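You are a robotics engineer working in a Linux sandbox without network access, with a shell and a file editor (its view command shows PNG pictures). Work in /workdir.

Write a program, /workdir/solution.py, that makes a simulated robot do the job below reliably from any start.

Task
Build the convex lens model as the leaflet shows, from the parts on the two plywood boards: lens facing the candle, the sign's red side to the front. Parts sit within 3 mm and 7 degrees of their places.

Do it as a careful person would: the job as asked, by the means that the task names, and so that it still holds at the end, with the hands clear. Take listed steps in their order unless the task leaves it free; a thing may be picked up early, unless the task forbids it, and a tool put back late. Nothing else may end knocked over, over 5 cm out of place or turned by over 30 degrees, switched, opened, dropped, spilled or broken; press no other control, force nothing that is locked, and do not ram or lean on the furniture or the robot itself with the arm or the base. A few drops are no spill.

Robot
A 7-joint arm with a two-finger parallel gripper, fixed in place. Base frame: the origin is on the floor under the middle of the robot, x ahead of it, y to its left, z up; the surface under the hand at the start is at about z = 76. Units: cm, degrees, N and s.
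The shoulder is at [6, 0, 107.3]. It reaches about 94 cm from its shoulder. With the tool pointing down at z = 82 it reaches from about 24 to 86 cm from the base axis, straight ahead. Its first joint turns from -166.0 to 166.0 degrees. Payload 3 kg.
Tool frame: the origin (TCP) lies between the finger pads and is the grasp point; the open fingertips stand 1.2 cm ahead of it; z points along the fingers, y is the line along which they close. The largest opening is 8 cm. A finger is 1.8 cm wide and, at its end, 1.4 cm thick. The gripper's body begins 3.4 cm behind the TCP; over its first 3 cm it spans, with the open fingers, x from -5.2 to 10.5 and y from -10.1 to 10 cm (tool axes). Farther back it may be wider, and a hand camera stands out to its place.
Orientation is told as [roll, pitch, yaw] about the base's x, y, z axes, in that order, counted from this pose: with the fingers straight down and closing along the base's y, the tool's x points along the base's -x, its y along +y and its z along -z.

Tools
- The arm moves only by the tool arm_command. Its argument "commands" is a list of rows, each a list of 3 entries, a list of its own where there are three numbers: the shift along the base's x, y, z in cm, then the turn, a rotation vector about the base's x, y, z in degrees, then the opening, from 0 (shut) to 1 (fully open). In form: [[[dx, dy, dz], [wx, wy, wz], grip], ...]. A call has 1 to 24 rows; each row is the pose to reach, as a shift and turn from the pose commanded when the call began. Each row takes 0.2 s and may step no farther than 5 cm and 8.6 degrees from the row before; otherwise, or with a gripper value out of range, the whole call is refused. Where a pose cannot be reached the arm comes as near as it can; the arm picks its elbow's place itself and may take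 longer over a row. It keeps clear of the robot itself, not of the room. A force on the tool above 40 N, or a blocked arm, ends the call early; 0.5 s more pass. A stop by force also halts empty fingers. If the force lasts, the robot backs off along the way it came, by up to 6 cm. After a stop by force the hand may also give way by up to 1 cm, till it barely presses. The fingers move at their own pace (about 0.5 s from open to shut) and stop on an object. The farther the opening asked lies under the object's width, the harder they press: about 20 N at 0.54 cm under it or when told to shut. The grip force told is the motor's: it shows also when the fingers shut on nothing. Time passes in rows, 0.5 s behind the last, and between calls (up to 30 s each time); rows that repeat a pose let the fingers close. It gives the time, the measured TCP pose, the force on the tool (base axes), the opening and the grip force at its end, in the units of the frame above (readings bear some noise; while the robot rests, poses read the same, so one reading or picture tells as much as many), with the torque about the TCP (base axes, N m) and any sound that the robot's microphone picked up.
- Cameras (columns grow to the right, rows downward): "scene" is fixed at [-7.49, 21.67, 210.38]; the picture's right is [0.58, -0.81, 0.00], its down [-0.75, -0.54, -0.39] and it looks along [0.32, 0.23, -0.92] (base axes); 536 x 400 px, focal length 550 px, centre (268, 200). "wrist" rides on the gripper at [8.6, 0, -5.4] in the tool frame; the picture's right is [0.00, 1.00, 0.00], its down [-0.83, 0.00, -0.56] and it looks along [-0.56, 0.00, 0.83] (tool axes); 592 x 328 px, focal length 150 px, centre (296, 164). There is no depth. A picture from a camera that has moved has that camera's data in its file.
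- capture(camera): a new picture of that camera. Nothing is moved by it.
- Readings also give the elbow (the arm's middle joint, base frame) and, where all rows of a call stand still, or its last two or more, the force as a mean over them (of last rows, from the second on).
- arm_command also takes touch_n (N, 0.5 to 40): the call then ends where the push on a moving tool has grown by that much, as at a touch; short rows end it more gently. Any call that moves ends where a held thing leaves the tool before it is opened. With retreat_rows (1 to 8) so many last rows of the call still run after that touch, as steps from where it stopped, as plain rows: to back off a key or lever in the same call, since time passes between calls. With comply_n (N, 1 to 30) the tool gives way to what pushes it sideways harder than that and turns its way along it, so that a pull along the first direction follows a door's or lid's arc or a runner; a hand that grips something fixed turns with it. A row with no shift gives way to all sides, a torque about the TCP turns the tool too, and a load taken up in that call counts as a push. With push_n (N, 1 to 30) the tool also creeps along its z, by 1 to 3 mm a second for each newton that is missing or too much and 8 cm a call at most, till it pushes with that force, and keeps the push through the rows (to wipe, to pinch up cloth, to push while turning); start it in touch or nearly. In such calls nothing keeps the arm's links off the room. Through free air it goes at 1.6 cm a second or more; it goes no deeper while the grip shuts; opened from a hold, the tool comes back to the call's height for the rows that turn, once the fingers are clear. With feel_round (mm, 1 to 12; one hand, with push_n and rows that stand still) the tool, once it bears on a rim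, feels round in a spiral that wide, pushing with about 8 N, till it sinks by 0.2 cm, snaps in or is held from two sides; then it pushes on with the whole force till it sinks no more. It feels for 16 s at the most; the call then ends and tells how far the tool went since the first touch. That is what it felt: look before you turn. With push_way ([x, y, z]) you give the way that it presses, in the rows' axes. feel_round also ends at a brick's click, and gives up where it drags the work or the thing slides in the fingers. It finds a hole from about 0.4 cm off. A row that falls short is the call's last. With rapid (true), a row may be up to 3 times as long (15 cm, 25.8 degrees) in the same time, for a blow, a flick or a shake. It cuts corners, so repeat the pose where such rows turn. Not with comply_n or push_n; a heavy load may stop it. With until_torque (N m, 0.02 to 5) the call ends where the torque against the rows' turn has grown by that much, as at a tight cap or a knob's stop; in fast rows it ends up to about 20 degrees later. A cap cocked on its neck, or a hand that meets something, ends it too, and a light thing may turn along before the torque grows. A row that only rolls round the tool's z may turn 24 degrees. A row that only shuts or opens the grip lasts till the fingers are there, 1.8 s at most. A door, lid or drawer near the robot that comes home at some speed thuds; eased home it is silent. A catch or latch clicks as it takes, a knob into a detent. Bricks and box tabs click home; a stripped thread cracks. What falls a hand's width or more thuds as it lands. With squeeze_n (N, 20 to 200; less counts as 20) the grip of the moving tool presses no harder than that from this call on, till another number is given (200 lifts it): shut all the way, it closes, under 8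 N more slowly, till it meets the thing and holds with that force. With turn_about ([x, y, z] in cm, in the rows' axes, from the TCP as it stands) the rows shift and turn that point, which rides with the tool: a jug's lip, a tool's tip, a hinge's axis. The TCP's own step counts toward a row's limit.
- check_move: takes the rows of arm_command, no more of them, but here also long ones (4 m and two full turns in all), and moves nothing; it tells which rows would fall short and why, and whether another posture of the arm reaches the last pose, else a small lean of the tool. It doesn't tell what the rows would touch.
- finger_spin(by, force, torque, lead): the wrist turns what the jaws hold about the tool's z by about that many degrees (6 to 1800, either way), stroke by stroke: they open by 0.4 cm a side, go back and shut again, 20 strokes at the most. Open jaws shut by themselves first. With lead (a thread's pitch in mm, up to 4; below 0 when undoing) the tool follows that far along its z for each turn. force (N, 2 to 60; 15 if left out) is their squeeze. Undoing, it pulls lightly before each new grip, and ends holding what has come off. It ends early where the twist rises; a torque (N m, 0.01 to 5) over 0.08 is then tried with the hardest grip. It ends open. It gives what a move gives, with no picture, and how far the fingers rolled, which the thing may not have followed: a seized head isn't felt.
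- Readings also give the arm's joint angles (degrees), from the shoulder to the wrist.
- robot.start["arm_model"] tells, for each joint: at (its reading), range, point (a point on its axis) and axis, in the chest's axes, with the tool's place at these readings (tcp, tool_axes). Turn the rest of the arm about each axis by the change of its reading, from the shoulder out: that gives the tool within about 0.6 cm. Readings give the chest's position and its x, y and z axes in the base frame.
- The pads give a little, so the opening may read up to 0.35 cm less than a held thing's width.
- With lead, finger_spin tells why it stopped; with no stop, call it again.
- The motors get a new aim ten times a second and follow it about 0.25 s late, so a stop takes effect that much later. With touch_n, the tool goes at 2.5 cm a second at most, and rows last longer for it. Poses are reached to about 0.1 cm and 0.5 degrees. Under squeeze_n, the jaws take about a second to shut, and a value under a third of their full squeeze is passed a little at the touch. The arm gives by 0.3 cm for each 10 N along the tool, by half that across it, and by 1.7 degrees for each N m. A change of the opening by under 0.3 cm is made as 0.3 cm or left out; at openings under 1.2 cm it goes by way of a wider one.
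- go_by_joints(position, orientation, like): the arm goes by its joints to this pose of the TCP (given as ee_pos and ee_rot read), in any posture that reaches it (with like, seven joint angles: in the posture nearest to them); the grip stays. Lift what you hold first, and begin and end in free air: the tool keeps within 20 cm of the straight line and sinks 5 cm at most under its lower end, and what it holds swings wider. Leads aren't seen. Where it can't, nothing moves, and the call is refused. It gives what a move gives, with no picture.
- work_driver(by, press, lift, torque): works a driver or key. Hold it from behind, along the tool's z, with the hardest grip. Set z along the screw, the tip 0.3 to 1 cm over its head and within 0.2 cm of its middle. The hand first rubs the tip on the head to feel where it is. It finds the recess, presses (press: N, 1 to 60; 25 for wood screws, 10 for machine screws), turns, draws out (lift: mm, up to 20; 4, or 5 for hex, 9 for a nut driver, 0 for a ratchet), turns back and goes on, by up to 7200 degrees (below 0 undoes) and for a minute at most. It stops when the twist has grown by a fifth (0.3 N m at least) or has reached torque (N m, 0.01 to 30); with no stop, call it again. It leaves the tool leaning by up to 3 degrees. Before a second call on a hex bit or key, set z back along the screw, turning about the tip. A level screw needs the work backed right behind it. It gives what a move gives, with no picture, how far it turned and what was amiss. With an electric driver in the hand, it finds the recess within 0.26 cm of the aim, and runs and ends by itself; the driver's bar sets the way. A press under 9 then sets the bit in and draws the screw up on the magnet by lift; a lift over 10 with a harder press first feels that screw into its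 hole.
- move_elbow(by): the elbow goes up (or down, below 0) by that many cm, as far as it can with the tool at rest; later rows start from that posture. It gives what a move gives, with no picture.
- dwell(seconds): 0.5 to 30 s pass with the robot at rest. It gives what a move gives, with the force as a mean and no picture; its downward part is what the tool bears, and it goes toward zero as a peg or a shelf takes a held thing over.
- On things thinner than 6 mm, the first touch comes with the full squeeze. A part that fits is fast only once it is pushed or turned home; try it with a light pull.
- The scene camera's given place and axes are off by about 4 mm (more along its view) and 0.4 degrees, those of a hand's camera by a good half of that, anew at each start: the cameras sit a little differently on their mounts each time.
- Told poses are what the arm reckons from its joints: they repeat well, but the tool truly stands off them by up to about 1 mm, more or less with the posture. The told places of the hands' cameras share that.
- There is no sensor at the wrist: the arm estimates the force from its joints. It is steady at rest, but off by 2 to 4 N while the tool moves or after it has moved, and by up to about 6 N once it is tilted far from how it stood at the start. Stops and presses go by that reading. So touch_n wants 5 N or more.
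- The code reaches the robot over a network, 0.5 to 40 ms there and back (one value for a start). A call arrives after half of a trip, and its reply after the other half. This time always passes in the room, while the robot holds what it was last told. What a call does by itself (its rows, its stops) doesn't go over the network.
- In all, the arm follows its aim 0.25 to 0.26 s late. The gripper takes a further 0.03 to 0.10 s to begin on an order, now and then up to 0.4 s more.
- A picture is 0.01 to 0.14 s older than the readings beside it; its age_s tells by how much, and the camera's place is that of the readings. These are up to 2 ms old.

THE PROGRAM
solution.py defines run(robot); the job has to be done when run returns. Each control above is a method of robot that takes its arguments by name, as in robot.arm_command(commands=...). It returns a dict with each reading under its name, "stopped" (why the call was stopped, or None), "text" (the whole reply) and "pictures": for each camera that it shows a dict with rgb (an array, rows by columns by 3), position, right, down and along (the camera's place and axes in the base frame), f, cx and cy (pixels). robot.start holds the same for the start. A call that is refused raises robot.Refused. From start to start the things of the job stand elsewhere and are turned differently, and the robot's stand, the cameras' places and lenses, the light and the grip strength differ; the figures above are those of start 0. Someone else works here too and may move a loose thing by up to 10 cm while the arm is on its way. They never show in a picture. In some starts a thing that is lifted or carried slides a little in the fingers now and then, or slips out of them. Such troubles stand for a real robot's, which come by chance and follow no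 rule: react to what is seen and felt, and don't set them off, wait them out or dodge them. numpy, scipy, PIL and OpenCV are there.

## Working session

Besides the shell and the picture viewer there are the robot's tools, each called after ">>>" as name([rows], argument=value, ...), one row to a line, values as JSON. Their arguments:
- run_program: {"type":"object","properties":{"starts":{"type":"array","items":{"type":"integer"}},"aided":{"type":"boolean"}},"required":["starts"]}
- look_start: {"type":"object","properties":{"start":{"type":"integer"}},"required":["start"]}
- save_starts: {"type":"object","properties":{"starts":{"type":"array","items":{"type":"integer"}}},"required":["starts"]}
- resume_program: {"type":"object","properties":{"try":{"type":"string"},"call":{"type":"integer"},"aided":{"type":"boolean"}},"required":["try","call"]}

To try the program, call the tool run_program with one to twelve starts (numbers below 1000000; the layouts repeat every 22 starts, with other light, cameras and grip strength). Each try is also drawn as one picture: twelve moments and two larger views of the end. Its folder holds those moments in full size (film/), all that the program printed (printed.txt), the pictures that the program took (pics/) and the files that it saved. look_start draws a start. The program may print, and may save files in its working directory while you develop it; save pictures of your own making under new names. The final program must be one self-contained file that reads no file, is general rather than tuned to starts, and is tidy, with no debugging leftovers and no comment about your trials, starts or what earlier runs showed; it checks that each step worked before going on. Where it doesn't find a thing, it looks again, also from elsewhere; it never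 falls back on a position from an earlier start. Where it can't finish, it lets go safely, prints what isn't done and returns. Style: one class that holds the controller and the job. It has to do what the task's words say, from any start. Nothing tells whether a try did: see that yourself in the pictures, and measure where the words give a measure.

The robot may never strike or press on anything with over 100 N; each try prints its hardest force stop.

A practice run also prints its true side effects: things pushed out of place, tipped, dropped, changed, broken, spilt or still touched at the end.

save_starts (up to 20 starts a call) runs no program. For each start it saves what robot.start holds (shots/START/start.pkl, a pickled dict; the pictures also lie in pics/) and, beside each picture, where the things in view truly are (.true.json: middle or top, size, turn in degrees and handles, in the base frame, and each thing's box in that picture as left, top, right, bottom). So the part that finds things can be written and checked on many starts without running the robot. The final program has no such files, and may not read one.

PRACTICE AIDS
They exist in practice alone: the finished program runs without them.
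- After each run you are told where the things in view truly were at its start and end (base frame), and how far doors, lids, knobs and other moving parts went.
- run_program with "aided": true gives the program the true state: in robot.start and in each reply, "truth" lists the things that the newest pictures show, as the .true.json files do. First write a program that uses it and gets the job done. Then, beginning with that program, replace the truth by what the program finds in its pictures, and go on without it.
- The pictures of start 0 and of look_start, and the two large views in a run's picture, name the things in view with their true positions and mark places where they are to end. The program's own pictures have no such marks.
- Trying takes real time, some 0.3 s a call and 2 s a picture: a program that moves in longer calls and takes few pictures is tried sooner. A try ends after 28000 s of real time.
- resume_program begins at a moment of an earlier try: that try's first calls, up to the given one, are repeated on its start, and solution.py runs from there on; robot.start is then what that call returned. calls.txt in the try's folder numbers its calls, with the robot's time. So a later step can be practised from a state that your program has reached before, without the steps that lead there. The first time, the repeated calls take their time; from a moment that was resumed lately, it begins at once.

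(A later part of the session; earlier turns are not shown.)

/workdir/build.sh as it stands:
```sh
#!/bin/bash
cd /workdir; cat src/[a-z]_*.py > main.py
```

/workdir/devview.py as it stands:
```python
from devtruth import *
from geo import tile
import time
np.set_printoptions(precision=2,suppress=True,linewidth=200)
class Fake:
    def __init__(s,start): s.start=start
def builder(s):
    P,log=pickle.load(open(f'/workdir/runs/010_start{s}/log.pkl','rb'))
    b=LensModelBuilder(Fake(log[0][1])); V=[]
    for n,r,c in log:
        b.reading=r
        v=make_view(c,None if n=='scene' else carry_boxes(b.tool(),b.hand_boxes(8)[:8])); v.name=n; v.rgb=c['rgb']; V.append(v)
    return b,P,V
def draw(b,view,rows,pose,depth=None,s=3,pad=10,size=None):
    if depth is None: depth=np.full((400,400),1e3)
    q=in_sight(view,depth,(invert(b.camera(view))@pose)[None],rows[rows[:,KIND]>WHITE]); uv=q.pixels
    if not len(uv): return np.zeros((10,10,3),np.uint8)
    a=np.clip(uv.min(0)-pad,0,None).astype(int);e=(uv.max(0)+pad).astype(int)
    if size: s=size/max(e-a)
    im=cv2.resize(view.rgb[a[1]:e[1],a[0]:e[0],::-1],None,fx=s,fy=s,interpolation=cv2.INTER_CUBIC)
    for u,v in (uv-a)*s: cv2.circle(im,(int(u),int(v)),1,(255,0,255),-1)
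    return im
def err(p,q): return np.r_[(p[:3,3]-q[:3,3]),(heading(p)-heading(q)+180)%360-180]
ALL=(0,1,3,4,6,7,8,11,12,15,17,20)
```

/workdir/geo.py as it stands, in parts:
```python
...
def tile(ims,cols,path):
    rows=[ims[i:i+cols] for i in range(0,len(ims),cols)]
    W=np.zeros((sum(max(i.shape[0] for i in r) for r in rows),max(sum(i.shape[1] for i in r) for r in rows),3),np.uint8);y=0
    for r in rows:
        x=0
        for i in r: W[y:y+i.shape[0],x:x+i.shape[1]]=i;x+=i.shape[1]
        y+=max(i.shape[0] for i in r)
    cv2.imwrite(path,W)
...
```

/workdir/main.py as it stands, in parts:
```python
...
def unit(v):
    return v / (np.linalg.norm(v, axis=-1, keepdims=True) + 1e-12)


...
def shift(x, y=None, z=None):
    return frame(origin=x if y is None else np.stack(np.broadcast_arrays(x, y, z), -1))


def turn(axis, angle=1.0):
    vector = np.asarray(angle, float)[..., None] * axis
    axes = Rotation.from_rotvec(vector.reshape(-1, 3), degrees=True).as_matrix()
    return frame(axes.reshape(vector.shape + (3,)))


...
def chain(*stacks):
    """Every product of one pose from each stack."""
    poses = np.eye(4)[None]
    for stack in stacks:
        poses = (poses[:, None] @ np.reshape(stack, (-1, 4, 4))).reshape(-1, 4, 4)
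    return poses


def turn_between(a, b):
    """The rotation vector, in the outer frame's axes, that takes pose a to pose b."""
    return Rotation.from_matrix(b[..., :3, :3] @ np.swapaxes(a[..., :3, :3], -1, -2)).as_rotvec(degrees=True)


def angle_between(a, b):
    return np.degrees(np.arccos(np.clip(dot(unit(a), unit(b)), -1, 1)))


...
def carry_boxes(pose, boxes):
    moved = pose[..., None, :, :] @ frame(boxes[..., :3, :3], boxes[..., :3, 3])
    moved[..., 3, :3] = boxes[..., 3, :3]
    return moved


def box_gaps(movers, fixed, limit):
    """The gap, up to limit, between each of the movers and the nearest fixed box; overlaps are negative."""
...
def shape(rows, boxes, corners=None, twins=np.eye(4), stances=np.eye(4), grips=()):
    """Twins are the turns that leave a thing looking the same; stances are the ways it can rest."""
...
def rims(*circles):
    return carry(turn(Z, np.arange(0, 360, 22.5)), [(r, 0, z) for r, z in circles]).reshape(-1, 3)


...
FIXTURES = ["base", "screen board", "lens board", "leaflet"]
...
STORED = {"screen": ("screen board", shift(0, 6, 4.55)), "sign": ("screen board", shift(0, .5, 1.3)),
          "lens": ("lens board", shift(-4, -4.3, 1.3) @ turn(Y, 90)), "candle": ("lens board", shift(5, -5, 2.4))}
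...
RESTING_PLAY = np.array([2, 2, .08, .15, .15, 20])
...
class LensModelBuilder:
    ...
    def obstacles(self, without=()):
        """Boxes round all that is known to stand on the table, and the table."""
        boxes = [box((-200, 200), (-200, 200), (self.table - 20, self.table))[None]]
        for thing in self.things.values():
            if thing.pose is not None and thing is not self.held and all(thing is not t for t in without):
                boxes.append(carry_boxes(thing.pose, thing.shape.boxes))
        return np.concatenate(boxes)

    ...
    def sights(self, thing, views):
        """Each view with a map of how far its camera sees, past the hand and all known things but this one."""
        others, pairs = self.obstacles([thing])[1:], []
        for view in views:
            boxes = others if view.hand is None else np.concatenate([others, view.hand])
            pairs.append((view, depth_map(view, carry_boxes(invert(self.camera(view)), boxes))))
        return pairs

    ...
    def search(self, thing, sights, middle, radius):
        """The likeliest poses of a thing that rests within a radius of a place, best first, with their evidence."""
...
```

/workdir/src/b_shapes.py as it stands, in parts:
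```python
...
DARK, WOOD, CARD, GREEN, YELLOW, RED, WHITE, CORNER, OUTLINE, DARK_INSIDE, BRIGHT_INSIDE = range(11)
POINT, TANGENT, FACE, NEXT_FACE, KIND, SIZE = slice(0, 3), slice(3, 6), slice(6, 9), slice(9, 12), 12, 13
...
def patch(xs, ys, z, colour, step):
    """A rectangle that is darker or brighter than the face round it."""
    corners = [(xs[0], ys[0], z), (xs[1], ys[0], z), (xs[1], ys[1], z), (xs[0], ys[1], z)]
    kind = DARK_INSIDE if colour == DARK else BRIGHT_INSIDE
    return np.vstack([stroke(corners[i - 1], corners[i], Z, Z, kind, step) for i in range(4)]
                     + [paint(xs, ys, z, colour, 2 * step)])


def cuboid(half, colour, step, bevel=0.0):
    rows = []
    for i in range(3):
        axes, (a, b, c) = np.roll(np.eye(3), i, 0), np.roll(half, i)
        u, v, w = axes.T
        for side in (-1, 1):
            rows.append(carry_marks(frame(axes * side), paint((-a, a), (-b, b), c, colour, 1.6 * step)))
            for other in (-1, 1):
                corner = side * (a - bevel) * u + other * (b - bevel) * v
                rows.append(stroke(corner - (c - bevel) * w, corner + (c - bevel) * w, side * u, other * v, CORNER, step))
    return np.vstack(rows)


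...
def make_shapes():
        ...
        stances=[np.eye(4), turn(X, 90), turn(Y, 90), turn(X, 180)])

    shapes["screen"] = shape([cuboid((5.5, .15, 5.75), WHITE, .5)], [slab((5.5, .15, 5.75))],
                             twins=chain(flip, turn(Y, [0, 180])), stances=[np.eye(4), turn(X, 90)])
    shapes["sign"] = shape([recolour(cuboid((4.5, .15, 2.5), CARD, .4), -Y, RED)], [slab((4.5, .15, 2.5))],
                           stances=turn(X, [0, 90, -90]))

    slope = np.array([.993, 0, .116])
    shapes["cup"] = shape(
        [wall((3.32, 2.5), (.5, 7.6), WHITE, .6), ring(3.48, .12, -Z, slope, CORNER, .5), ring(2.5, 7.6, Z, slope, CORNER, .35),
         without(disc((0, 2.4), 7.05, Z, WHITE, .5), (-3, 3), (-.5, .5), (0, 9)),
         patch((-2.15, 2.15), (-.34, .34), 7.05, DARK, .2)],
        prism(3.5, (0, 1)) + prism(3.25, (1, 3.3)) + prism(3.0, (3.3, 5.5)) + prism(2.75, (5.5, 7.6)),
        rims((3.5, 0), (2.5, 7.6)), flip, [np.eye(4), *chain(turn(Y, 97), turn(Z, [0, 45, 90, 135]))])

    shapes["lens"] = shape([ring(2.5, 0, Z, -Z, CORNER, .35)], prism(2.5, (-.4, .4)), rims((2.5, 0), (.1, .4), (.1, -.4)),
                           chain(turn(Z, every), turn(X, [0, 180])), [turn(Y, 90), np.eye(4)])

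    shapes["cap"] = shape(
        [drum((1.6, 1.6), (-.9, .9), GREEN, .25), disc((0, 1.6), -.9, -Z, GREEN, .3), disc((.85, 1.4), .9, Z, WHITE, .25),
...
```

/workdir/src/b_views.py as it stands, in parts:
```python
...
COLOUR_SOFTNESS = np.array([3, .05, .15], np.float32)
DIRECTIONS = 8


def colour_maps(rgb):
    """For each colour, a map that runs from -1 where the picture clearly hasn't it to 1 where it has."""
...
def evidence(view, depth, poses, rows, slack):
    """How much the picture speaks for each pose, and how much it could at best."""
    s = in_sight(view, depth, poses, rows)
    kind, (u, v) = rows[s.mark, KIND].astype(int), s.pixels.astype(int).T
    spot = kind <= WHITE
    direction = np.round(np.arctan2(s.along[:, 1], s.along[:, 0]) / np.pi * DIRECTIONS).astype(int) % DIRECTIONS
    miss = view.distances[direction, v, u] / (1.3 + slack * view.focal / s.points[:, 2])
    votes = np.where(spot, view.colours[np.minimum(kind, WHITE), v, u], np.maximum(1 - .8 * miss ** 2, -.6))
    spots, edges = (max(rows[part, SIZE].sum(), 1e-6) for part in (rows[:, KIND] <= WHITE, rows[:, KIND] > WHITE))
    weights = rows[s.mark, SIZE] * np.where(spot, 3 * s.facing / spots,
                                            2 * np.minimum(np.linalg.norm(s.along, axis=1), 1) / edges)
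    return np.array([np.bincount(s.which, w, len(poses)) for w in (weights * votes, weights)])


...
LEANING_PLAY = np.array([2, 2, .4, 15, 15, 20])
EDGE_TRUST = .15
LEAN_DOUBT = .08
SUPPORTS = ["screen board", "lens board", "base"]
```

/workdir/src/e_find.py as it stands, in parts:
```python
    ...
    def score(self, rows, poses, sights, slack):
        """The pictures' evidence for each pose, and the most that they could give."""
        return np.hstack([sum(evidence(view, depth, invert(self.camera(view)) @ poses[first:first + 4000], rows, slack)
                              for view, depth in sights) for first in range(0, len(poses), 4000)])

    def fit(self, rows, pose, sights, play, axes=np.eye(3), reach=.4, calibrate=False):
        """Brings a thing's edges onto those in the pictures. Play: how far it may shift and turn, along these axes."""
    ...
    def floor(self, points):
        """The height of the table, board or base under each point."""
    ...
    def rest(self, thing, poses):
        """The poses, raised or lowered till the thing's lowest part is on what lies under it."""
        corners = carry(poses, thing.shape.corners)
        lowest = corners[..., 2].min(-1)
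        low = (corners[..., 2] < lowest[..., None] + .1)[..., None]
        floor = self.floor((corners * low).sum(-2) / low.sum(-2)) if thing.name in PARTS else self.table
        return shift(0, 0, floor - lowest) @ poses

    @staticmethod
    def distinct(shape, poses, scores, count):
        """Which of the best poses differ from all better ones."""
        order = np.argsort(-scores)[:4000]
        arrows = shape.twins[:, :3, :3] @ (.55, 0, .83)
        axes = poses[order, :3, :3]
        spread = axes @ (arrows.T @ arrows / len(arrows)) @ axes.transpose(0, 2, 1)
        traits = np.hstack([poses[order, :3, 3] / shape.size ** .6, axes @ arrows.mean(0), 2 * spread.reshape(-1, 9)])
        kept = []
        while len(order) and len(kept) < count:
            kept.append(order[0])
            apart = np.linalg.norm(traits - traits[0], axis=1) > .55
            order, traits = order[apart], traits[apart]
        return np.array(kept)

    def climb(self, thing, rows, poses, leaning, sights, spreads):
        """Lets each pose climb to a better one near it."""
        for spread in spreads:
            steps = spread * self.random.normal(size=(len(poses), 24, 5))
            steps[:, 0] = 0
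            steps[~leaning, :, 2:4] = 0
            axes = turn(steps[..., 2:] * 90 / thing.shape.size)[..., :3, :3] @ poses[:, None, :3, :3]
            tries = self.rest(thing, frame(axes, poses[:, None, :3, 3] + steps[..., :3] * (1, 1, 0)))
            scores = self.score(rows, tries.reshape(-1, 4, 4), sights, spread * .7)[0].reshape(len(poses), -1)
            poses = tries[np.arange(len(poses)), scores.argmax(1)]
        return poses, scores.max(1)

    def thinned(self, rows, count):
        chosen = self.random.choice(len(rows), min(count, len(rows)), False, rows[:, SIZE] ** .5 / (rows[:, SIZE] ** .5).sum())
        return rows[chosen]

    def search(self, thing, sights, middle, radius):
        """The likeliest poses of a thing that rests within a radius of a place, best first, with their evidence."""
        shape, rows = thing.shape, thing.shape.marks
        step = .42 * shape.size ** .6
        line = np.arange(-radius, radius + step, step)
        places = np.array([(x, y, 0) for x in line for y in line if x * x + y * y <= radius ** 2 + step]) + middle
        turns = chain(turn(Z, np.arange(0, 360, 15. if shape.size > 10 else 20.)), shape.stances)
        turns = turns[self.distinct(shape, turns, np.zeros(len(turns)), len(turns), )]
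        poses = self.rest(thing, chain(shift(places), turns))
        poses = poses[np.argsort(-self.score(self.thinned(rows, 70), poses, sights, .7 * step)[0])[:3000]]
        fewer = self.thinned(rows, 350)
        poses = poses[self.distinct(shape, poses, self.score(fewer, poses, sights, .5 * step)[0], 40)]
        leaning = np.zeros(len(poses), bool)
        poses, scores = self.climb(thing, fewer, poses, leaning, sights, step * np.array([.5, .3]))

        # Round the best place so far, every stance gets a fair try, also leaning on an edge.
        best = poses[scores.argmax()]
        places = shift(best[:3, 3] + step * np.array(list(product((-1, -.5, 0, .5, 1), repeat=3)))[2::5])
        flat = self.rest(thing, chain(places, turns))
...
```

View /workdir/v/a.png

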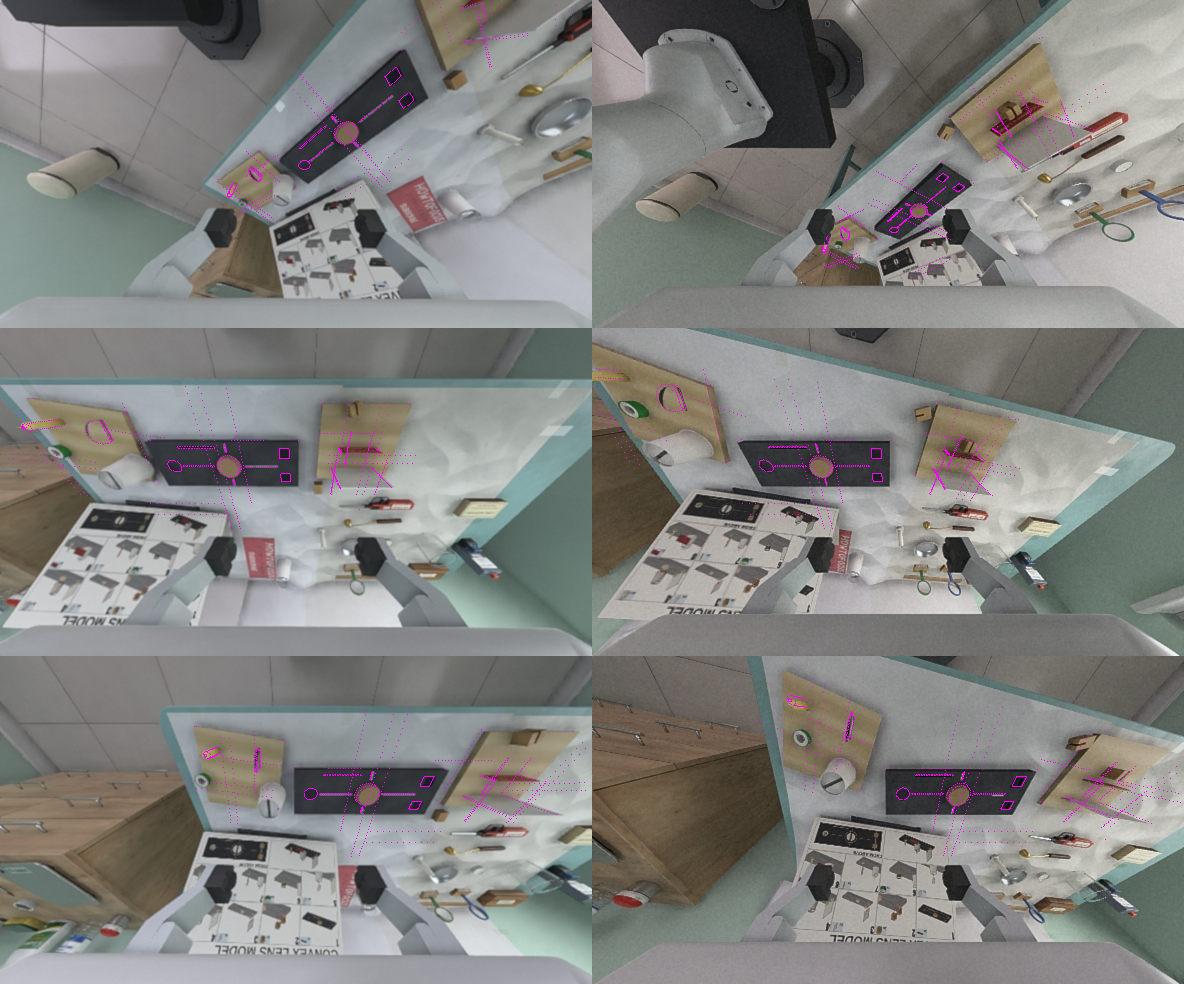

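```bash
cd /workdir; sed -i 's/np.roll(half, i)/np.roll(half, -i)/' src/b_shapes.py; ./build.sh
cat > t2.py <<'E'
from devview import *
for s in ALL:
    b,P,V=builder(s);T=b.things;t=time.time()
    f=b.search(T['base'],b.sights(T['base'],V[:1]),np.array([40,30,0]),55)
    print(s,'base',err(f[0].pose,P['base']),np.array([(x.got,x.most) for x in f[:2]]).ravel(),end=' | ')
    f=b.search(T['base'],b.sights(T['base'],V[2:4]),f[0].pose[:3,3],8)
    print(err(f[0].pose,P['base']),np.array([(x.got,x.most) for x in f[:2]]).ravel())
    T['base'].pose=f[0].pose
    for n in ('screen board','lens board','leaflet'):
        t=time.time();f=b.search(T[n],b.sights(T[n],V[2:4]),T['base'].pose[:3,3],50);T[n].pose=f[0].pose
        print('   ',n[:6],err(f[0].pose,P[n]).round(1) if n!='leaflet' else '',np.array([(x.got,x.most) for x in f[:2]]).ravel(),end='')
    print()
E
python3 t2.py
```

```text
0 base [-0.1   0.3   0.   -0.04] [2.05 2.5  1.5  2.5 ] | [-0.06  0.12  0.04 -0.18] [3.63 4.89 2.54 4.89]
    screen [-0.4  0.2  0.1  0. ] [2.52 4.85 1.88 4.66]    lens b [-0.1 -0.1  0.  -0.1] [1.93 3.72 1.3  3.57]    leafle  [3.82 5.92 2.41 6.2 ]
1 base [ 0.04  0.06 -0.02  0.05] [1.43 1.51 1.02 1.52] | [ 0.04  0.12 -0.02 -0.05] [4.06 4.89 2.79 4.89]
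    screen [-0.1  0.1 -0.  -0. ] [2.9  4.44 2.18 4.77]    lens b [0.  0.2 0.  0. ] [2.67 3.66 1.95 3.65]    leafle  [4.35 6.1  2.78 6.17]
3 base [ 0.21 -0.32 -0.07 -0.23] [1.32 1.63 0.98 1.61] | [ 0.18  0.32 -0.16 -0.21] [3.33 4.89 2.17 4.89]
    screen [ 0.2 -0.1 -0.1  1.5] [2.18 4.67 1.7  4.31]    lens b [ 0.3  0.5 -0.   0.1] [2.15 3.47 1.49 3.49]    leafle  [3.86 6.4  2.72 6.37]
4 base [-0.06  0.07  0.02  0.04] [1.74 2.19 1.1  2.2 ] | [ 0.03 -0.05  0.01 -0.11] [3.82 4.89 2.55 4.89]
    screen [ 0.  -0.   0.  -0.2] [2.63 4.39 1.83 4.3 ]    lens b [ 0.1 -0.2  0.1 -0.6] [2.09 3.71 1.59 3.4 ]    leafle  [4.2  6.17 2.9  6.28]
6 base [ 0.08  0.15 -0.03  0.58] [1.21 2.18 0.99 2.18] | [ 0.36  0.06 -0.06  0.27] [3.08 4.89 2.12 4.89]
    screen [ 0.1 -0.2 -0.  -0.1] [2.27 4.27 1.42 4.37]    lens b [ 0.5  0.1  0.1 -0.2] [1.78 3.56 1.18 3.29]    leafle  [4.02 7.12 3.04 7.07]
7 base [ 0.25  0.13 -0.01  0.06] [1.08 1.7  0.96 1.7 ] | [ 0.05 -0.04  0.06  0.01] [4.18 4.89 3.02 4.89]
    screen [-0.2  0.   0.  -0.4] [2.53 4.31 1.95 4.12]    lens b [ 0.2 -0.2  0.1 -0.2] [2.26 3.67 1.52 3.65]    leafle  [3.6  5.51 2.39 5.58]
8 base [ 0.3  -0.25 -0.05 -0.12] [1.49 2.14 1.27 2.15] | [ 0.31  0.29 -0.22 -0.12] [3.76 4.89 2.38 4.89]
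    screen [ 0.4  0.2 -0.1  0.2] [2.29 4.51 1.56 4.43]    lens b [ 0.3  0.4 -0.1  0.4] [2.02 3.48 1.41 3.57]    leafle  [4.57 6.61 3.21 6.49]
11 base [ 0.08 -0.35 -0.11  0.19] [1.74 2.09 1.3  2.08] | [ 0.09  0.04 -0.19 -0.19] [3.67 4.9  2.43 4.96]
    screen [ 0.1 -0.4 -0.1  0.1] [2.68 4.9  1.99 4.81]    lens b [ 0.1  0.2 -0.1  0.1] [2.53 3.65 1.85 3.64]    leafle  [3.63 5.58 2.52 5.72]
12 base [-0.3   0.27  0.08 -0.74] [2.22 2.52 1.64 2.52] | [-0.23 -0.24  0.11 -0.67] [3.63 4.89 2.58 4.96]
    screen [-0.4  0.1  0.1  0. ] [2.88 4.8  1.88 4.59]    lens b [-0.3 -0.6  0.2 -0.8] [2.52 3.65 1.73 3.52]    leafle  [3.85 5.78 2.72 6.25]
15 base [-0.05  0.07 -0.03 -0.93] [1.18 1.62 0.85 1.57] | [ 0.06 -0.24 -0.02 -0.55] [3.59 4.89 2.45 4.89]
    screen [ 0.  -0.3 -0.  -1.1] [2.68 4.81 1.81 4.73]    lens b [-0.  -0.4  0.1 -0.2] [2.36 3.7  1.68 3.68]    leafle  [4.14 6.19 2.84 6.39]
17 base [-0.29  0.13 -0.04  0.4 ] [1.99 2.36 1.49 2.36] | [-0.25 -0.04 -0.08  0.28] [2.69 4.89 1.5  4.9 ]
    screen [-0.4 -0.2 -0.   0.2] [2.52 4.62 1.65 4.9 ]    lens b [-0.2 -0.   0.1  0.2] [2.15 3.7  1.52 3.7 ]    leafle  [3.81 6.34 2.57 5.87]
20 base [ 0.18  0.14 -0.07  0.15] [1.36 2.44 0.85 2.44] | [ 0.18  0.14 -0.1   0.24] [3.91 4.89 2.71 4.96]
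    screen [0.1 0.1 0.  0.4] [2.87 4.76 1.89 4.72]    lens b [ 0.3  0.2 -0.1  0.3] [2.08 3.66 1.5  3.5 ]    leafle  [3.82 5.56 3.04 6.11]
```

```bash
cd /workdir; python3 - <<'E'
p='/workdir/src/e_find.py';s=open(p).read()
s=s.replace('''        poses = poses[np.argsort(-self.score(self.thinned(rows, 70), poses, sights, .7 * step)[0])[:3000]]
''','''        poses = poses[np.argsort(-self.score(self.thinned(rows, 70), poses, sights, .7 * step)[0])[:6000]]
        poses = poses[self.overlap(thing, poses) < step][:3000]
        if not len(poses):
            return []
''')
s=s.replace('''scores = self.score(rows, tries.reshape(-1, 4, 4), sights, spread * .7)[0].reshape(len(poses), -1)
''','''scores = self.score(rows, tries.reshape(-1, 4, 4), sights, spread * .7)[0].reshape(len(poses), -1)
            scores -= 2 * np.maximum(self.overlap(thing, tries) - .3, 0)
''')
s=s.replace('''    @staticmethod
    def distinct(''','''    def overlap(self, thing, poses):
        """How deep the thing would stand in other things at each pose."""
        return -box_gaps(carry_boxes(poses, thing.shape.boxes[:1]), self.obstacles([thing])[1:], 0.0).min(-1)

    @staticmethod
    def distinct(''')
s=s.replace("len(turns), )]","len(turns))]")
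open(p,'w').write(s)
E
./build.sh
cat >> devview.py <<'E'
def prepared(s,show=False):
    b,P,V=builder(s);T=b.things
    for n in FIXTURES: T[n].pose=P[n]
    S=b.sights(T['base'],V[10:13]+V[2:4])
    for k in range(2): T['base'].pose=b.fit(T['base'].shape.marks,T['base'].pose,S,[2,2,.3,.1,.1,5],reach=.8,calibrate=True)
    if show: print(s,'mount',b.mount_error[:3,3],turn_between(np.eye(4),b.mount_error),'base',err(T['base'].pose,P['base']),b.score(T['base'].shape.marks,T['base'].pose[None],S[:3],.03).ravel())
    for n,vs in (('screen board',V[13:15]),('lens board',V[4:6])):
        T[n].pose=b.fit(T[n].shape.marks,P[n],b.sights(T[n],vs),RESTING_PLAY,reach=.8)
        if show: print('   ',n,err(T[n].pose,P[n]),end='')
    if show: print()
    for n,(h,p) in STORED.items(): T[n].pose=T[h].pose@p
    return b,P,V
def tilt(p): return angle_between(p[:3,2],Z)
def fs(f,k=2): return ' '.join(f"({x.got:.2f}/{x.most:.2f} t{tilt(x.pose):.0f}{'L' if x.leaning else ''})" for x in f[:k])
E
cat > t4.py <<'E'
from devview import *
ims=[]
for s in ALL:
    b,P,V=prepared(s,True);T=b.things
    for n,h,vs in (('cup','lens board',V[4:6]),('cap','lens board',V[4:6]),('first block','screen board',V[13:15]),('second block','screen board',V[13:15])):
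        t=time.time();f=b.search(T[n],b.sights(T[n],vs),T[h].pose[:3,3],21);T[n].pose=f[0].pose
        e=min((err(f[0].pose,P[m]) for m in P if m[-3:]==n[-3:]),key=lambda e:np.linalg.norm(e[:3]))
        print('     ',n,e.round(1),fs(f),round(time.time()-t))
E
python3 t4.py
```

```text
0 mount [-0.03 -0.03  0.11] [-0.21 -0.12 -0.23] base [0.15 0.07 0.13 0.06] [3.73 4.14]
    screen board [0.11 0.06 0.   0.27]    lens board [ 0.13 -0.08  0.11  0.08]
      cup [-0.1 -0.1  0.3  1. ] (1.22/1.71 t1L) (1.13/1.93 t97) 2
      cap [  0.1  -0.1   0.1 -10.5] (1.82/2.43 t0) (1.56/2.51 t11L) 2
      first block [0.1 0.  0.1 3.8] (1.82/3.03 t180) (1.74/2.51 t90) 3
      second block [  0.2   0.1   0.  177.1] (1.74/2.51 t90) (1.46/2.70 t90) 3
1 mount [-0.07 -0.09 -0.11] [-0.12  0.02  0.04] base [ 0.03  0.01  0.1  -0.04] [3.77 4.16]
    screen board [-0.06  0.03  0.09 -0.32]    lens board [-0.07  0.03  0.12  0.05]
      cup [ -0.3  -3.9   2.5 -20.2] (1.06/1.65 t97) (1.05/1.70 t97) 1
      cap [  0.   -0.1   0.1 107.3] (2.14/2.60 t0) (0.14/0.26 t90) 2
      first block [ -0.1   0.1   0.1 -31.8] (2.54/3.34 t90) (2.27/3.51 t90) 3
      second block [-0.   0.1  0.  29.4] (0.81/1.14 t90) (0.76/1.12 t89L) 4
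3 mount [-0.07 -0.15 -0.43] [ 0.11 -0.02  0.22] base [ 0.06 -0.1  -0.05 -0.48] [3.1  3.47]
    screen board [ 0.1  -0.07 -0.03  0.1 ]    lens board [ 0.1   0.04 -0.04 -0.05]
      cup [ 0.1 -0.1 -0.  -1.2] (1.57/2.00 t0) (1.21/2.07 t97) 1
      cap [ 0.  -0.1  0.1 80.6] (1.19/1.28 t90) (0.92/1.36 t90) 1
      first block [ 0.1 -0.1 -0.  88.4] (1.59/3.00 t180) (1.52/3.04 t180) 2
      second block [ 0.1  0.  -0.   2.5] (1.33/2.79 t0) (1.22/2.66 t180) 2
4 mount [-0.02 -0.05  0.03] [-0.17  0.19 -0.05] base [-0.02  0.06  0.11  0.14] [3.38 3.94]
    screen board [-0.03  0.09  0.02 -0.18]    lens board [ 0.05  0.01  0.07 -0.38]
      cup [0.1 0.  0.1 0. ] (1.65/1.98 t0) (1.44/1.99 t0) 1
      cap [  0.    0.1   0.1 164.3] (1.96/2.54 t0) (1.78/2.49 t5L) 1
      first block [-0.1  0.1  0.1  1.3] (2.45/3.48 t0) (2.24/3.06 t180) 2
      second block [ -0.    0.1   0.  179.5] (1.75/2.42 t180) (1.75/2.73 t0) 2
6 mount [ 0.06 -0.05 -0.13] [-0.01  0.07  0.24] base [0.12 0.04 0.01 0.07] [3.04 3.34]
    screen board [ 0.17 -0.03 -0.05  0.05]    lens board [ 0.15 -0.03  0.06 -0.1 ]
      cup [ 0.1 -0.1  0.  -1.7] (1.40/1.99 t0) (1.34/1.99 t0) 1
      cap [   0.1   -0.1    0.1 -164.5] (1.87/2.60 t0) (0.09/0.95 t90) 1
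      first block [ 0.1  0.  -0.   1. ] (1.90/3.18 t0) (1.90/2.85 t180) 2
      second block [   0.1   -0.    -0.  -179.8] (1.45/3.25 t0) (1.41/2.84 t180) 3
7 mount [-0.04 -0.01  0.14] [0.01 0.01 0.11] base [ 0.04 -0.06  0.12 -0.06] [3.95 4.33]
    screen board [ 0.03 -0.07 -0.04 -0.66]    lens board [ 0.08 -0.04  0.1  -0.02]
      cup [-0.   0.   0.1 -0.5] (1.66/1.96 t0) (1.46/1.95 t0) 1
      cap [   0.    -0.     0.1 -162.8] (1.48/1.87 t44L) (1.45/1.84 t42L) 1
      first block [ 0.  -0.1  0.1  1.1] (2.24/3.66 t0) (2.11/3.38 t180) 3
      second block [  0.   -0.    0.  169.1] (1.73/2.25 t90) (1.48/2.39 t90) 2
8 mount [-0.09 -0.29 -0.58] [-0.18  0.09 -0.16] base [ 0.1  -0.07  0.02 -0.01] [4.24 4.63]
    screen board [ 0.1  -0.06 -0.05  0.44]    lens board [ 0.2  -0.03  0.04  0.48]
      cup [ 0.1 -0.1  0.1  0.3] (1.70/2.04 t0) (1.46/2.04 t0) 1
      cap [   0.1   -0.1    0.  -115.5] (2.14/2.57 t0) (0.07/0.60 t90) 1
      first block [ 0.1 -0.1  0.  57.3] (2.28/3.69 t90) (2.26/3.50 t90) 3
      second block [ 0.1 -0.  -0.  -0.4] (2.01/3.47 t0) (1.97/3.15 t180) 2
11 mount [ 0.04 -0.09 -0.43] [-0.07  0.08  0.15] base [-0.12 -0.03 -0.16 -0.26] [4.11 4.43]
    screen board [-0.14 -0.07 -0.12 -0.17]    lens board [-0.11  0.06 -0.12 -0.08]
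      cup [ -6.7 -26.1   2.5 -57.1] (1.20/1.95 t97) (1.19/2.01 t97) 1
      cap [ -0.1   0.1  -0.1 -27.2] (2.24/2.64 t0) (0.13/0.98 t90) 1
      first block [-0.2 -0.  -0.1  0.4] (2.09/3.48 t0) (1.96/3.15 t180) 3
      second block [-0.2 -0.  -0.1  0.1] (1.95/3.17 t0) (1.73/2.87 t180) 3
12 mount [-0.15  0.04  0.31] [-0.33  0.04 -0.24] base [ 0.12 -0.17  0.25 -0.44] [3.53 3.95]
    screen board [ 0.12 -0.18  0.06  0.2 ]    lens board [ 0.02 -0.16  0.16 -0.29]
      cup [  -3.8  -23.4    1.9 -151. ] (1.14/2.06 t97) (1.12/1.89 t97) 1
      cap [-0.2 -0.2  0.1 97.5] (1.72/1.82 t90) (1.09/2.02 t180) 1
      first block [  0.1  -0.2   0.1 -80.8] (2.33/3.36 t90) (2.25/3.54 t90) 2
      second block [  0.1  -0.2   0.1 180. ] (2.09/3.49 t0) (1.88/3.19 t180) 3
15 mount [0.01 0.05 0.03] [ 0.01  0.18 -0.07] base [ 0.03 -0.1  -0.12 -0.37] [2.91 3.21]
    screen board [ 0.06 -0.16 -0.12 -0.74]    lens board [ 0.01 -0.12 -0.05  0.15]
      cup [  4.7 -30.    1.9 136.5] (1.13/2.10 t97) (1.11/2.04 t97) 1
      cap [ -0.1  -0.2  -0.1 -58.7] (1.60/2.06 t42L) (1.49/2.09 t48L) 1
      first block [  0.2  -0.1  -0.  178.9] (2.01/3.22 t0) (1.96/2.90 t180) 2
      second block [ 0.1 -0.2 -0.1 87.9] (1.74/2.86 t180) (1.71/2.90 t180) 3
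17 mount [-0.14  0.14  0.21] [-0.01 -0.07  0.14] base [-0.04  0.05 -0.09  0.24] [3.86 4.58]
    screen board [-0.07  0.06 -0.11 -0.07]    lens board [-0.07  0.08 -0.1   0.05]
      cup [ -0.    0.   -0.1 179.5] (1.56/1.96 t0) (1.41/1.97 t0) 2
      cap [ -0.    0.1  -0.1 -62.2] (1.71/2.42 t0) (1.68/2.44 t7L) 2
      first block [ 0.   0.  -0.  59.6] (2.46/3.56 t90) (2.30/3.73 t90) 2
      second block [-0.   0.1 -0.1  0.2] (2.00/3.42 t0) (1.86/3.09 t180) 2
20 mount [ 0.03 -0.13 -0.27] [-0.18 -0.21 -0.07] base [ 0.07 -0.03  0.04  0.17] [3.59 4.24]
    screen board [-0.04 -0.05  0.04  0.19]    lens board [ 0.16 -0.    0.04  0.55]
      cup [   0.    -0.1    0.1 -179.5] (1.59/1.90 t0) (1.27/1.90 t0) 2
      cap [  0.   -0.1   0.  -19.1] (1.97/2.36 t0) (1.72/2.41 t7L) 1
      first block [   0.     0.     0.  -179.5] (1.83/3.26 t0) (1.77/2.95 t180) 2
      second block [  -0.    -0.1    0.  -157.3] (1.96/2.52 t90) (1.95/2.72 t90) 2
```

```bash
cd /workdir; python3 - <<'E'
p='/workdir/src/b_views.py';s=open(p).read()
s=s.replace('''    return np.array([np.bincount(s.which, w, len(poses)) for w in (weights * votes, weights)])''','''    worth = WORTH[kind]
    votes = np.where(spot, np.minimum(votes * np.maximum(worth, 1), worth), votes * worth)
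    return np.array([np.bincount(s.which, weights * w, len(poses)) for w in (votes, worth)])''')
s=s.replace("DIRECTIONS = 8\n","DIRECTIONS = 8\n# How much it tells to find a mark of each kind where it is expected\nWORTH = np.array([1, .7, .5, 1, 1, 1, .1, 1, 1, 1.6, 1.3])\n")
open(p,'w').write(s)
p='/workdir/src/b_shapes.py';s=open(p).read()
s=s.replace('''    shapes["cup"] = shape(''','''    slit = patch((-2.15, 2.15), (-.34, .34), 7.05, DARK, .2)
    slit[slit[:, KIND] == DARK, SIZE] *= 6
    shapes["cup"] = shape(''').replace('''         patch((-2.15, 2.15), (-.34, .34), 7.05, DARK, .2)],''','''         slit],''')
open(p,'w').write(s)
E
./build.sh
cat > t5.py <<'E'
from devview import *
ims=[]
for s in ALL:
    b,P,V=prepared(s);T=b.things
    for n,h,vs,near in (('cup','lens board',V[4:6],V[6:8]),('cap','lens board',V[4:6],V[8:10]),('first block','screen board',V[13:15],V[15:17]),('second block','screen board',V[13:15],V[17:19])):
        if n=='cup':
            f=b.search(T[n],b.sights(T[n],vs),T[h].pose[:3,3],21); print(s,'far cup',err(f[0].pose,P[n]).round(1),fs(f,3))
        S=b.sights(T[n],near)
        f=b.search(T[n],S,P[n][:3,3],9);T[n].pose=f[0].pose
        e=err(f[0].pose,P[n])
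        print('     ',n,e[:3].round(1),fs(f,3))
        if 'block' in n or f[0].leaning: ims+=[draw(b,v,T[n].shape.marks,f[0].pose,d,size=118) for v,d in S]
tile(ims,10,'v/a.png')
E
python3 t5.py
```

```text
0 far cup [ -0.   -0.1   0.1 177.4] (0.29/0.84 t0) (0.11/0.85 t0) (0.08/0.83 t0)
      cup [0.1 0.  0.1] (0.94/1.18 t0) (0.09/0.65 t0) (0.02/1.20 t0)
      cap [0.2 0.  0.1] (1.54/2.21 t0) (0.81/2.25 t18L) (0.23/2.16 t22L)
      first block [0.1 0.1 0.1] (1.46/3.22 t0) (0.92/2.29 t180) (0.75/2.57 t180)
      second block [-0.1  0.1  0. ] (1.52/2.90 t90) (0.93/3.01 t90) (0.89/3.15 t90)
1 far cup [-12.3  22.5   0.1 110.8] (0.19/0.86 t15L) (0.16/0.84 t26L) (0.05/0.76 t0)
      cup [ 8.2 -1.5  2.5] (0.02/0.44 t97) (0.01/0.44 t97) (-0.03/0.44 t97)
      cap [ 0. -0.  0.] (1.59/1.86 t0) (0.09/0.14 t90) (0.00/0.00 t90)
      first block [-0.1  0.1 -0. ] (2.11/2.74 t90) (1.58/3.46 t90) (1.53/2.97 t90)
      second block [-0.1 -0.1  0.1] (2.33/3.04 t90) (1.72/3.04 t90) (1.53/3.06 t90)
3 far cup [ 0.1 -0.1 -0.  -1.3] (0.51/1.28 t0) (0.12/1.32 t0) (0.08/1.30 t0)
      cup [ 0. -0.  0.] (0.93/1.20 t0) (0.00/1.21 t0) (-0.04/0.47 t97)
      cap [-0.1  0.   0.1] (1.47/1.78 t90) (1.42/1.78 t90) (1.05/1.92 t90)
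      first block [ 3.1 -1.2 -0. ] (0.40/2.18 t180) (0.34/2.90 t2L) (0.24/2.25 t92L)
      second block [ 0.  -0.  -0.1] (1.61/2.85 t0) (1.29/2.16 t180) (1.13/2.38 t180)
4 far cup [0.1 0.  0.1 0. ] (0.65/1.26 t0) (0.20/1.28 t0) (0.06/1.27 t0)
      cup [0.  0.1 0.1] (0.91/1.18 t0) (0.11/1.21 t0) (0.11/1.20 t0)
      cap [-0.3 -0.2  0.3] (1.07/2.21 t4L) (0.56/2.21 t18L) (0.03/2.15 t22L)
      first block [ 0.  0. -0.] (1.82/2.82 t0) (1.29/2.13 t180) (1.22/2.11 t180)
      second block [-0.1  0.1  0.1] (2.05/2.83 t0) (1.54/2.19 t180) (1.49/2.18 t180)
6 far cup [ 0.1 -0.1  0.  -2.5] (0.34/1.29 t0) (0.11/0.48 t97) (0.11/0.49 t97)
      cup [ 0.1 -0.   0.1] (0.82/1.20 t0) (-0.06/1.20 t0) (-0.10/0.63 t97)
      cap [ 0.2 -0.   0.1] (1.54/2.25 t0) (-0.01/0.04 t90) (-0.01/0.06 t90)
      first block [0.2 0.1 0.1] (1.52/3.14 t0) (1.04/2.28 t180) (0.84/2.57 t180)
      second block [0.1 0.1 0.1] (2.06/3.02 t0) (1.41/2.24 t180) (1.40/2.37 t180)
7 far cup [-0.   0.   0.1 -0.6] (0.59/1.21 t0) (0.19/1.11 t0) (0.13/1.15 t0)
      cup [0.  0.  0.2] (1.01/1.17 t0) (0.10/1.19 t0) (-0.01/0.56 t146L)
      cap [0.  0.  0.1] (1.53/2.01 t41L) (1.44/1.98 t40L) (1.42/1.98 t41L)
      first block [ 0.  -0.1  0.2] (1.83/2.91 t1L) (1.41/2.05 t180) (1.22/2.33 t180)
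      second block [-0.  -0.1  0.1] (1.92/2.47 t90) (1.43/2.47 t90) (1.18/2.70 t90)
8 far cup [ 0.1 -0.1  0.1  0.4] (0.66/1.28 t0) (0.43/1.25 t6L) (0.19/1.27 t0)
      cup [ 0.1 -0.   0.1] (0.99/1.22 t0) (0.13/1.21 t0) (0.10/1.21 t0)
      cap [ 0.1 -0.1  0. ] (1.63/2.21 t0) (0.20/2.40 t180) (0.05/2.18 t90)
      first block [ 0. -0.  0.] (1.80/2.92 t0) (1.22/2.26 t180) (1.06/2.39 t180)
      second block [ 0.1 -0.1  0.1] (2.35/2.95 t90) (1.76/2.75 t90) (1.66/3.09 t90)
11 far cup [-12.6  13.7  -1.  -83.4] (0.13/0.68 t0) (0.09/0.69 t0) (0.07/0.79 t0)
      cup [ 3.5 -0.6  4.5] (0.06/0.57 t116L) (0.03/0.57 t103L) (0.02/0.68 t145L)
      cap [-0.1  0.1 -0.2] (1.60/2.20 t0) (0.08/2.41 t180) (-0.18/0.25 t90)
      first block [-0.2 -0.  -0. ] (1.79/2.79 t0) (1.29/1.87 t180) (1.14/2.10 t180)
      second block [-0.2  0.  -0.1] (2.13/2.94 t0) (1.54/2.24 t180) (1.35/2.37 t180)
12 far cup [ 0.  -0.1  0.2 -0.5] (0.66/1.16 t0) (0.05/1.17 t0) (0.01/0.66 t0)
      cup [ 0.1 -0.1  0.3] (0.97/1.17 t0) (0.43/1.17 t5L) (0.06/1.17 t0)
      cap [-0.1 -0.2  0.2] (1.78/2.14 t90) (0.81/2.24 t90) (0.80/2.24 t90)
      first block [ 0.  -0.1  0.1] (1.96/2.82 t90) (1.83/2.74 t0) (1.43/2.47 t90)
      second block [ 0.1 -0.1  0.2] (2.10/3.16 t0) (1.51/2.46 t180) (1.30/2.59 t180)
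15 far cup [ 0.1 -0.2 -0.  -0.4] (0.54/0.92 t0) (0.42/0.82 t10L) (0.34/0.93 t14L)
      cup [-0.  -0.1  0.1] (0.96/1.17 t0) (0.54/1.16 t5L) (0.27/1.16 t10L)
      cap [-0.1 -0.2 -0.1] (1.72/2.33 t45L) (0.72/2.06 t132L) (0.44/1.53 t90)
      first block [ 0.2 -0.1 -0. ] (1.84/2.85 t0) (1.33/2.17 t180) (1.24/2.30 t180)
      second block [ 0.1 -0.  -0.1] (1.84/2.80 t0) (1.31/2.15 t180) (1.30/2.16 t180)
17 far cup [ -0.    0.   -0.1 179.6] (0.50/1.22 t0) (0.10/0.70 t97) (0.10/0.70 t97)
      cup [-0.1  0.1 -0. ] (0.91/1.20 t0) (0.03/1.20 t0) (-0.09/0.58 t97)
      cap [-0.   0.1 -0.1] (1.67/2.21 t0) (1.23/2.23 t8L) (0.18/2.02 t28L)
      first block [-0.1  0.1  0. ] (2.04/2.49 t90) (1.54/2.84 t90) (1.50/2.72 t90)
      second block [-0.1  0.1 -0. ] (1.84/3.00 t0) (1.22/2.22 t180) (1.17/2.35 t180)
20 far cup [   0.1   -0.1    0.1 -179.7] (0.73/1.28 t0) (0.02/1.28 t0) (-0.02/0.69 t97)
      cup [ 0.1 -0.1  0.1] (1.02/1.20 t0) (0.91/1.20 t2L) (0.52/1.19 t7L)
      cap [ 0.1  0.  -0. ] (1.75/2.22 t0) (0.47/2.20 t20L) (0.46/2.20 t21L)
      first block [0.1 0.  0. ] (1.87/3.34 t0) (1.16/2.64 t180) (0.96/2.62 t180)
      second block [ 0.  -0.   0.1] (2.16/2.75 t90) (1.54/2.50 t90) (1.46/2.51 t90)
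```

View /workdir/v/a.png

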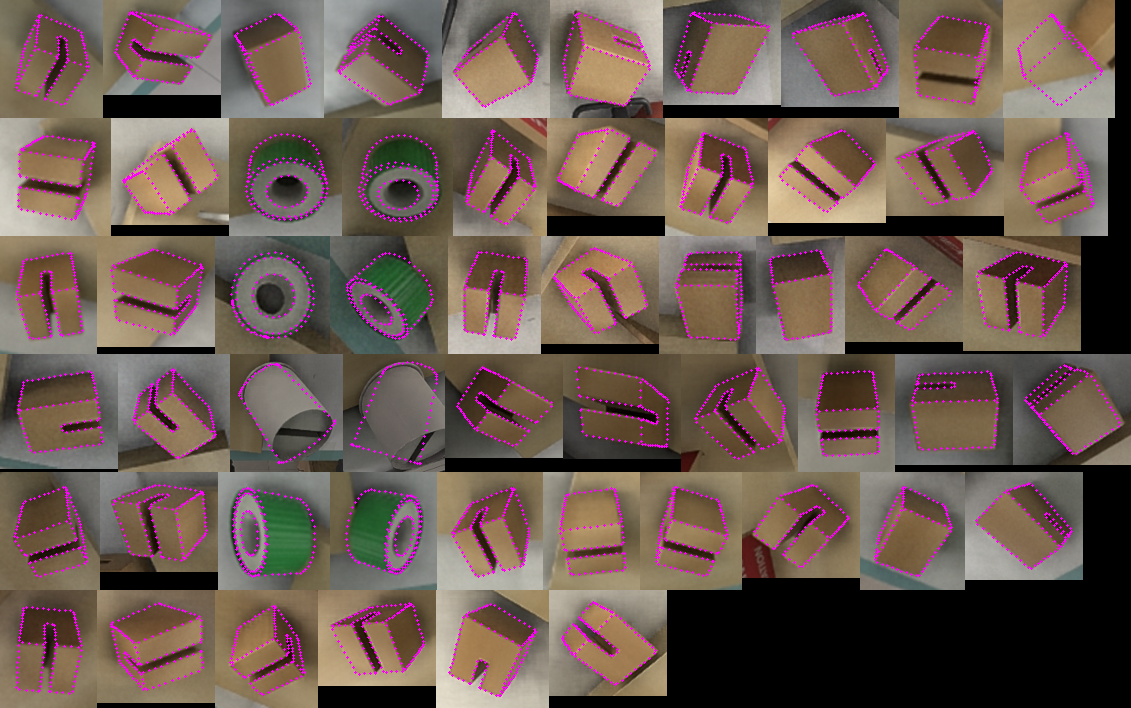

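```bash
cd /workdir; python3 - <<'E'
p='/workdir/src/e_find.py';s=open(p).read()
s=s[:s.index("    def search(")]
s+='''    def guesses(self, thing, sights, rows, middle, radius, step):
        """The best distinct poses from a grid round a place: flat ones, and ones that lean off an edge."""
        shape = thing.shape
        line = step * np.arange(-(radius // step), radius // step + 1)
        places = np.array([(x, y, 0) for x in line for y in line if np.hypot(x, y) < radius + step / 2]) + middle
        turns = chain(turn(Z, np.arange(0, 360, 15.)), shape.stances)
        turns = turns[self.distinct(shape, turns, np.zeros(len(turns)), len(turns), .3)]
        groups = [chain(shift(places), turns)]
        around = rims((shape.size / 2, 0))
        downhill = -self.floor(places[:, None] + around) @ around
        edge = np.linalg.norm(downhill, axis=1) > .1
        if thing.name in LOOSE and edge.any():
            leans = shift(places[edge])[:, None] @ turn(np.cross(Z, unit(downhill[edge]))[:, None], [22, 45, 68])
            groups.append(chain(leans, turns))
        for i, poses in enumerate(groups):
            poses = self.rest(thing, poses)
            poses = poses[np.argsort(-self.score(self.thinned(rows, 90), poses, sights, .7 * step)[0])[:4000]]
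            poses = poses[self.overlap(thing, poses) < step][:2000]
            groups[i] = poses[self.distinct(shape, poses, self.score(rows, poses, sights, .5 * step)[0], 25)] if len(poses) else poses
        return np.concatenate(groups), np.arange(sum(map(len, groups))) >= len(groups[0])

    def search(self, thing, sights, middle, radius):
        """The likeliest poses of a thing that rests within a radius of a place, best first, with their evidence."""
        shape, step = thing.shape, .42 * thing.shape.size ** .6
        rows = self.thinned(shape.marks, 350)
        poses, leaning = self.guesses(thing, sights, rows, middle, radius, step)
        if not len(poses):
            return []
        poses, scores = self.climb(thing, rows, poses, leaning, sights, step * np.array([.5, .3]))
        more, more_leaning = self.guesses(thing, sights, rows, poses[scores.argmax(), :3, 3], 1.1 * step, step / 2)
        poses, leaning = np.concatenate([poses, more]), np.concatenate([leaning, more_leaning])
        poses, scores = self.climb(thing, rows, poses, leaning, sights, step * np.array([.35, .25, .15, .1]))
        found = []
        for group in (np.flatnonzero(~leaning), np.flatnonzero(leaning)):
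            for i in group[self.distinct(shape, poses[group], scores[group], 5)] if len(group) else []:
                pose = self.fit(shape.marks, poses[i], sights, LEANING_PLAY if leaning[i] else RESTING_PLAY)
                if not leaning[i] or self.lean(shape, pose) > 10:
                    got, most = self.score(shape.marks, pose[None], sights, .03)[:, 0]
                    found.append(SimpleNamespace(pose=pose, got=got - .05 * most * leaning[i], most=most))
        if not found:
            return []
        order = self.distinct(shape, np.array([f.pose for f in found]), np.array([f.got for f in found]), 6)
        return [found[i] for i in order]

    @staticmethod
    def lean(shape, pose):
        """By how many degrees a pose is off the nearest way in which the thing can rest on the level."""
        return angle_between(chain(shape.stances, shape.twins)[:, 2, :3], pose[2, :3]).min()

'''
s=s.replace("def distinct(shape, poses, scores, count):","def distinct(shape, poses, scores, count, least=.55):").replace("axis=1) > .55","axis=1) > least")
open(p,'w').write(s)
p='/workdir/src/b_views.py';s=open(p).read()
s=s.replace("LEAN_DOUBT = .08\n","LOOSE = [\"first block\", \"second block\", \"cup\", \"cap\"]\n")
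open(p,'w').write(s)
E
./build.sh
cat > t5.py <<'E'
from devview import *
ims=[]
for s in (1,3,7,11,12,15):
    b,P,V=prepared(s);T=b.things
    for n,h,vs,near in (('cup','lens board',V[4:6],V[6:8]),('cap','lens board',V[4:6],V[8:10]),('first block','screen board',V[13:15],V[15:17]),('second block','screen board',V[13:15],V[17:19])):
        t=time.time();f=b.search(T[n],b.sights(T[n],vs),T[h].pose[:3,3],21); print(s,n,'far',min((err(f[0].pose,P[m])[:3] for m in P if m[-3:]==n[-3:]),key=np.linalg.norm).round(1),fs(f,2),round(time.time()-t),end='')
        S=b.sights(T[n],near[:1]);t=time.time()
        f=b.search(T[n],S,P[n][:3,3],11);T[n].pose=f[0].pose
        print('  one near',err(f[0].pose,P[n])[:3].round(1),fs(f,2),round(time.time()-t))
E
python3 t5.py
```

```text
Traceback (most recent call last):
  File "/workdir/t5.py", line 6, in <module>
    t=time.time();f=b.search(T[n],b.sights(T[n],vs),T[h].pose[:3,3],21); print(s,n,'far',min((err(f[0].pose,P[m])[:3] for m in P if m[-3:]==n[-3:]),key=np.linalg.norm).round(1),fs(f,2),round(time.time()-t),end='')
                                                                                                                                                                                 ~~^^^^^
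  File "/workdir/devview.py", line 38, in fs
    def fs(f,k=2): return ' '.join(f"({x.got:.2f}/{x.most:.2f} t{tilt(x.pose):.0f}{'L' if x.leaning else ''})" for x in f[:k])
                          ~~~~~~~~^^^^^^^^^^^^^^^^^^^^^^^^^^^^^^^^^^^^^^^^^^^^^^^^^^^^^^^^^^^^^^^^^^^^^^^^^^^^^^^^^^^^^^^^^^^^
  File "/workdir/devview.py", line 38, in <genexpr>
    def fs(f,k=2): return ' '.join(f"({x.got:.2f}/{x.most:.2f} t{tilt(x.pose):.0f}{'L' if x.leaning else ''})" for x in f[:k])
                                                                                          ^^^^^^^^^
AttributeError: 'types.SimpleNamespace' object has no attribute 'leaning'
```

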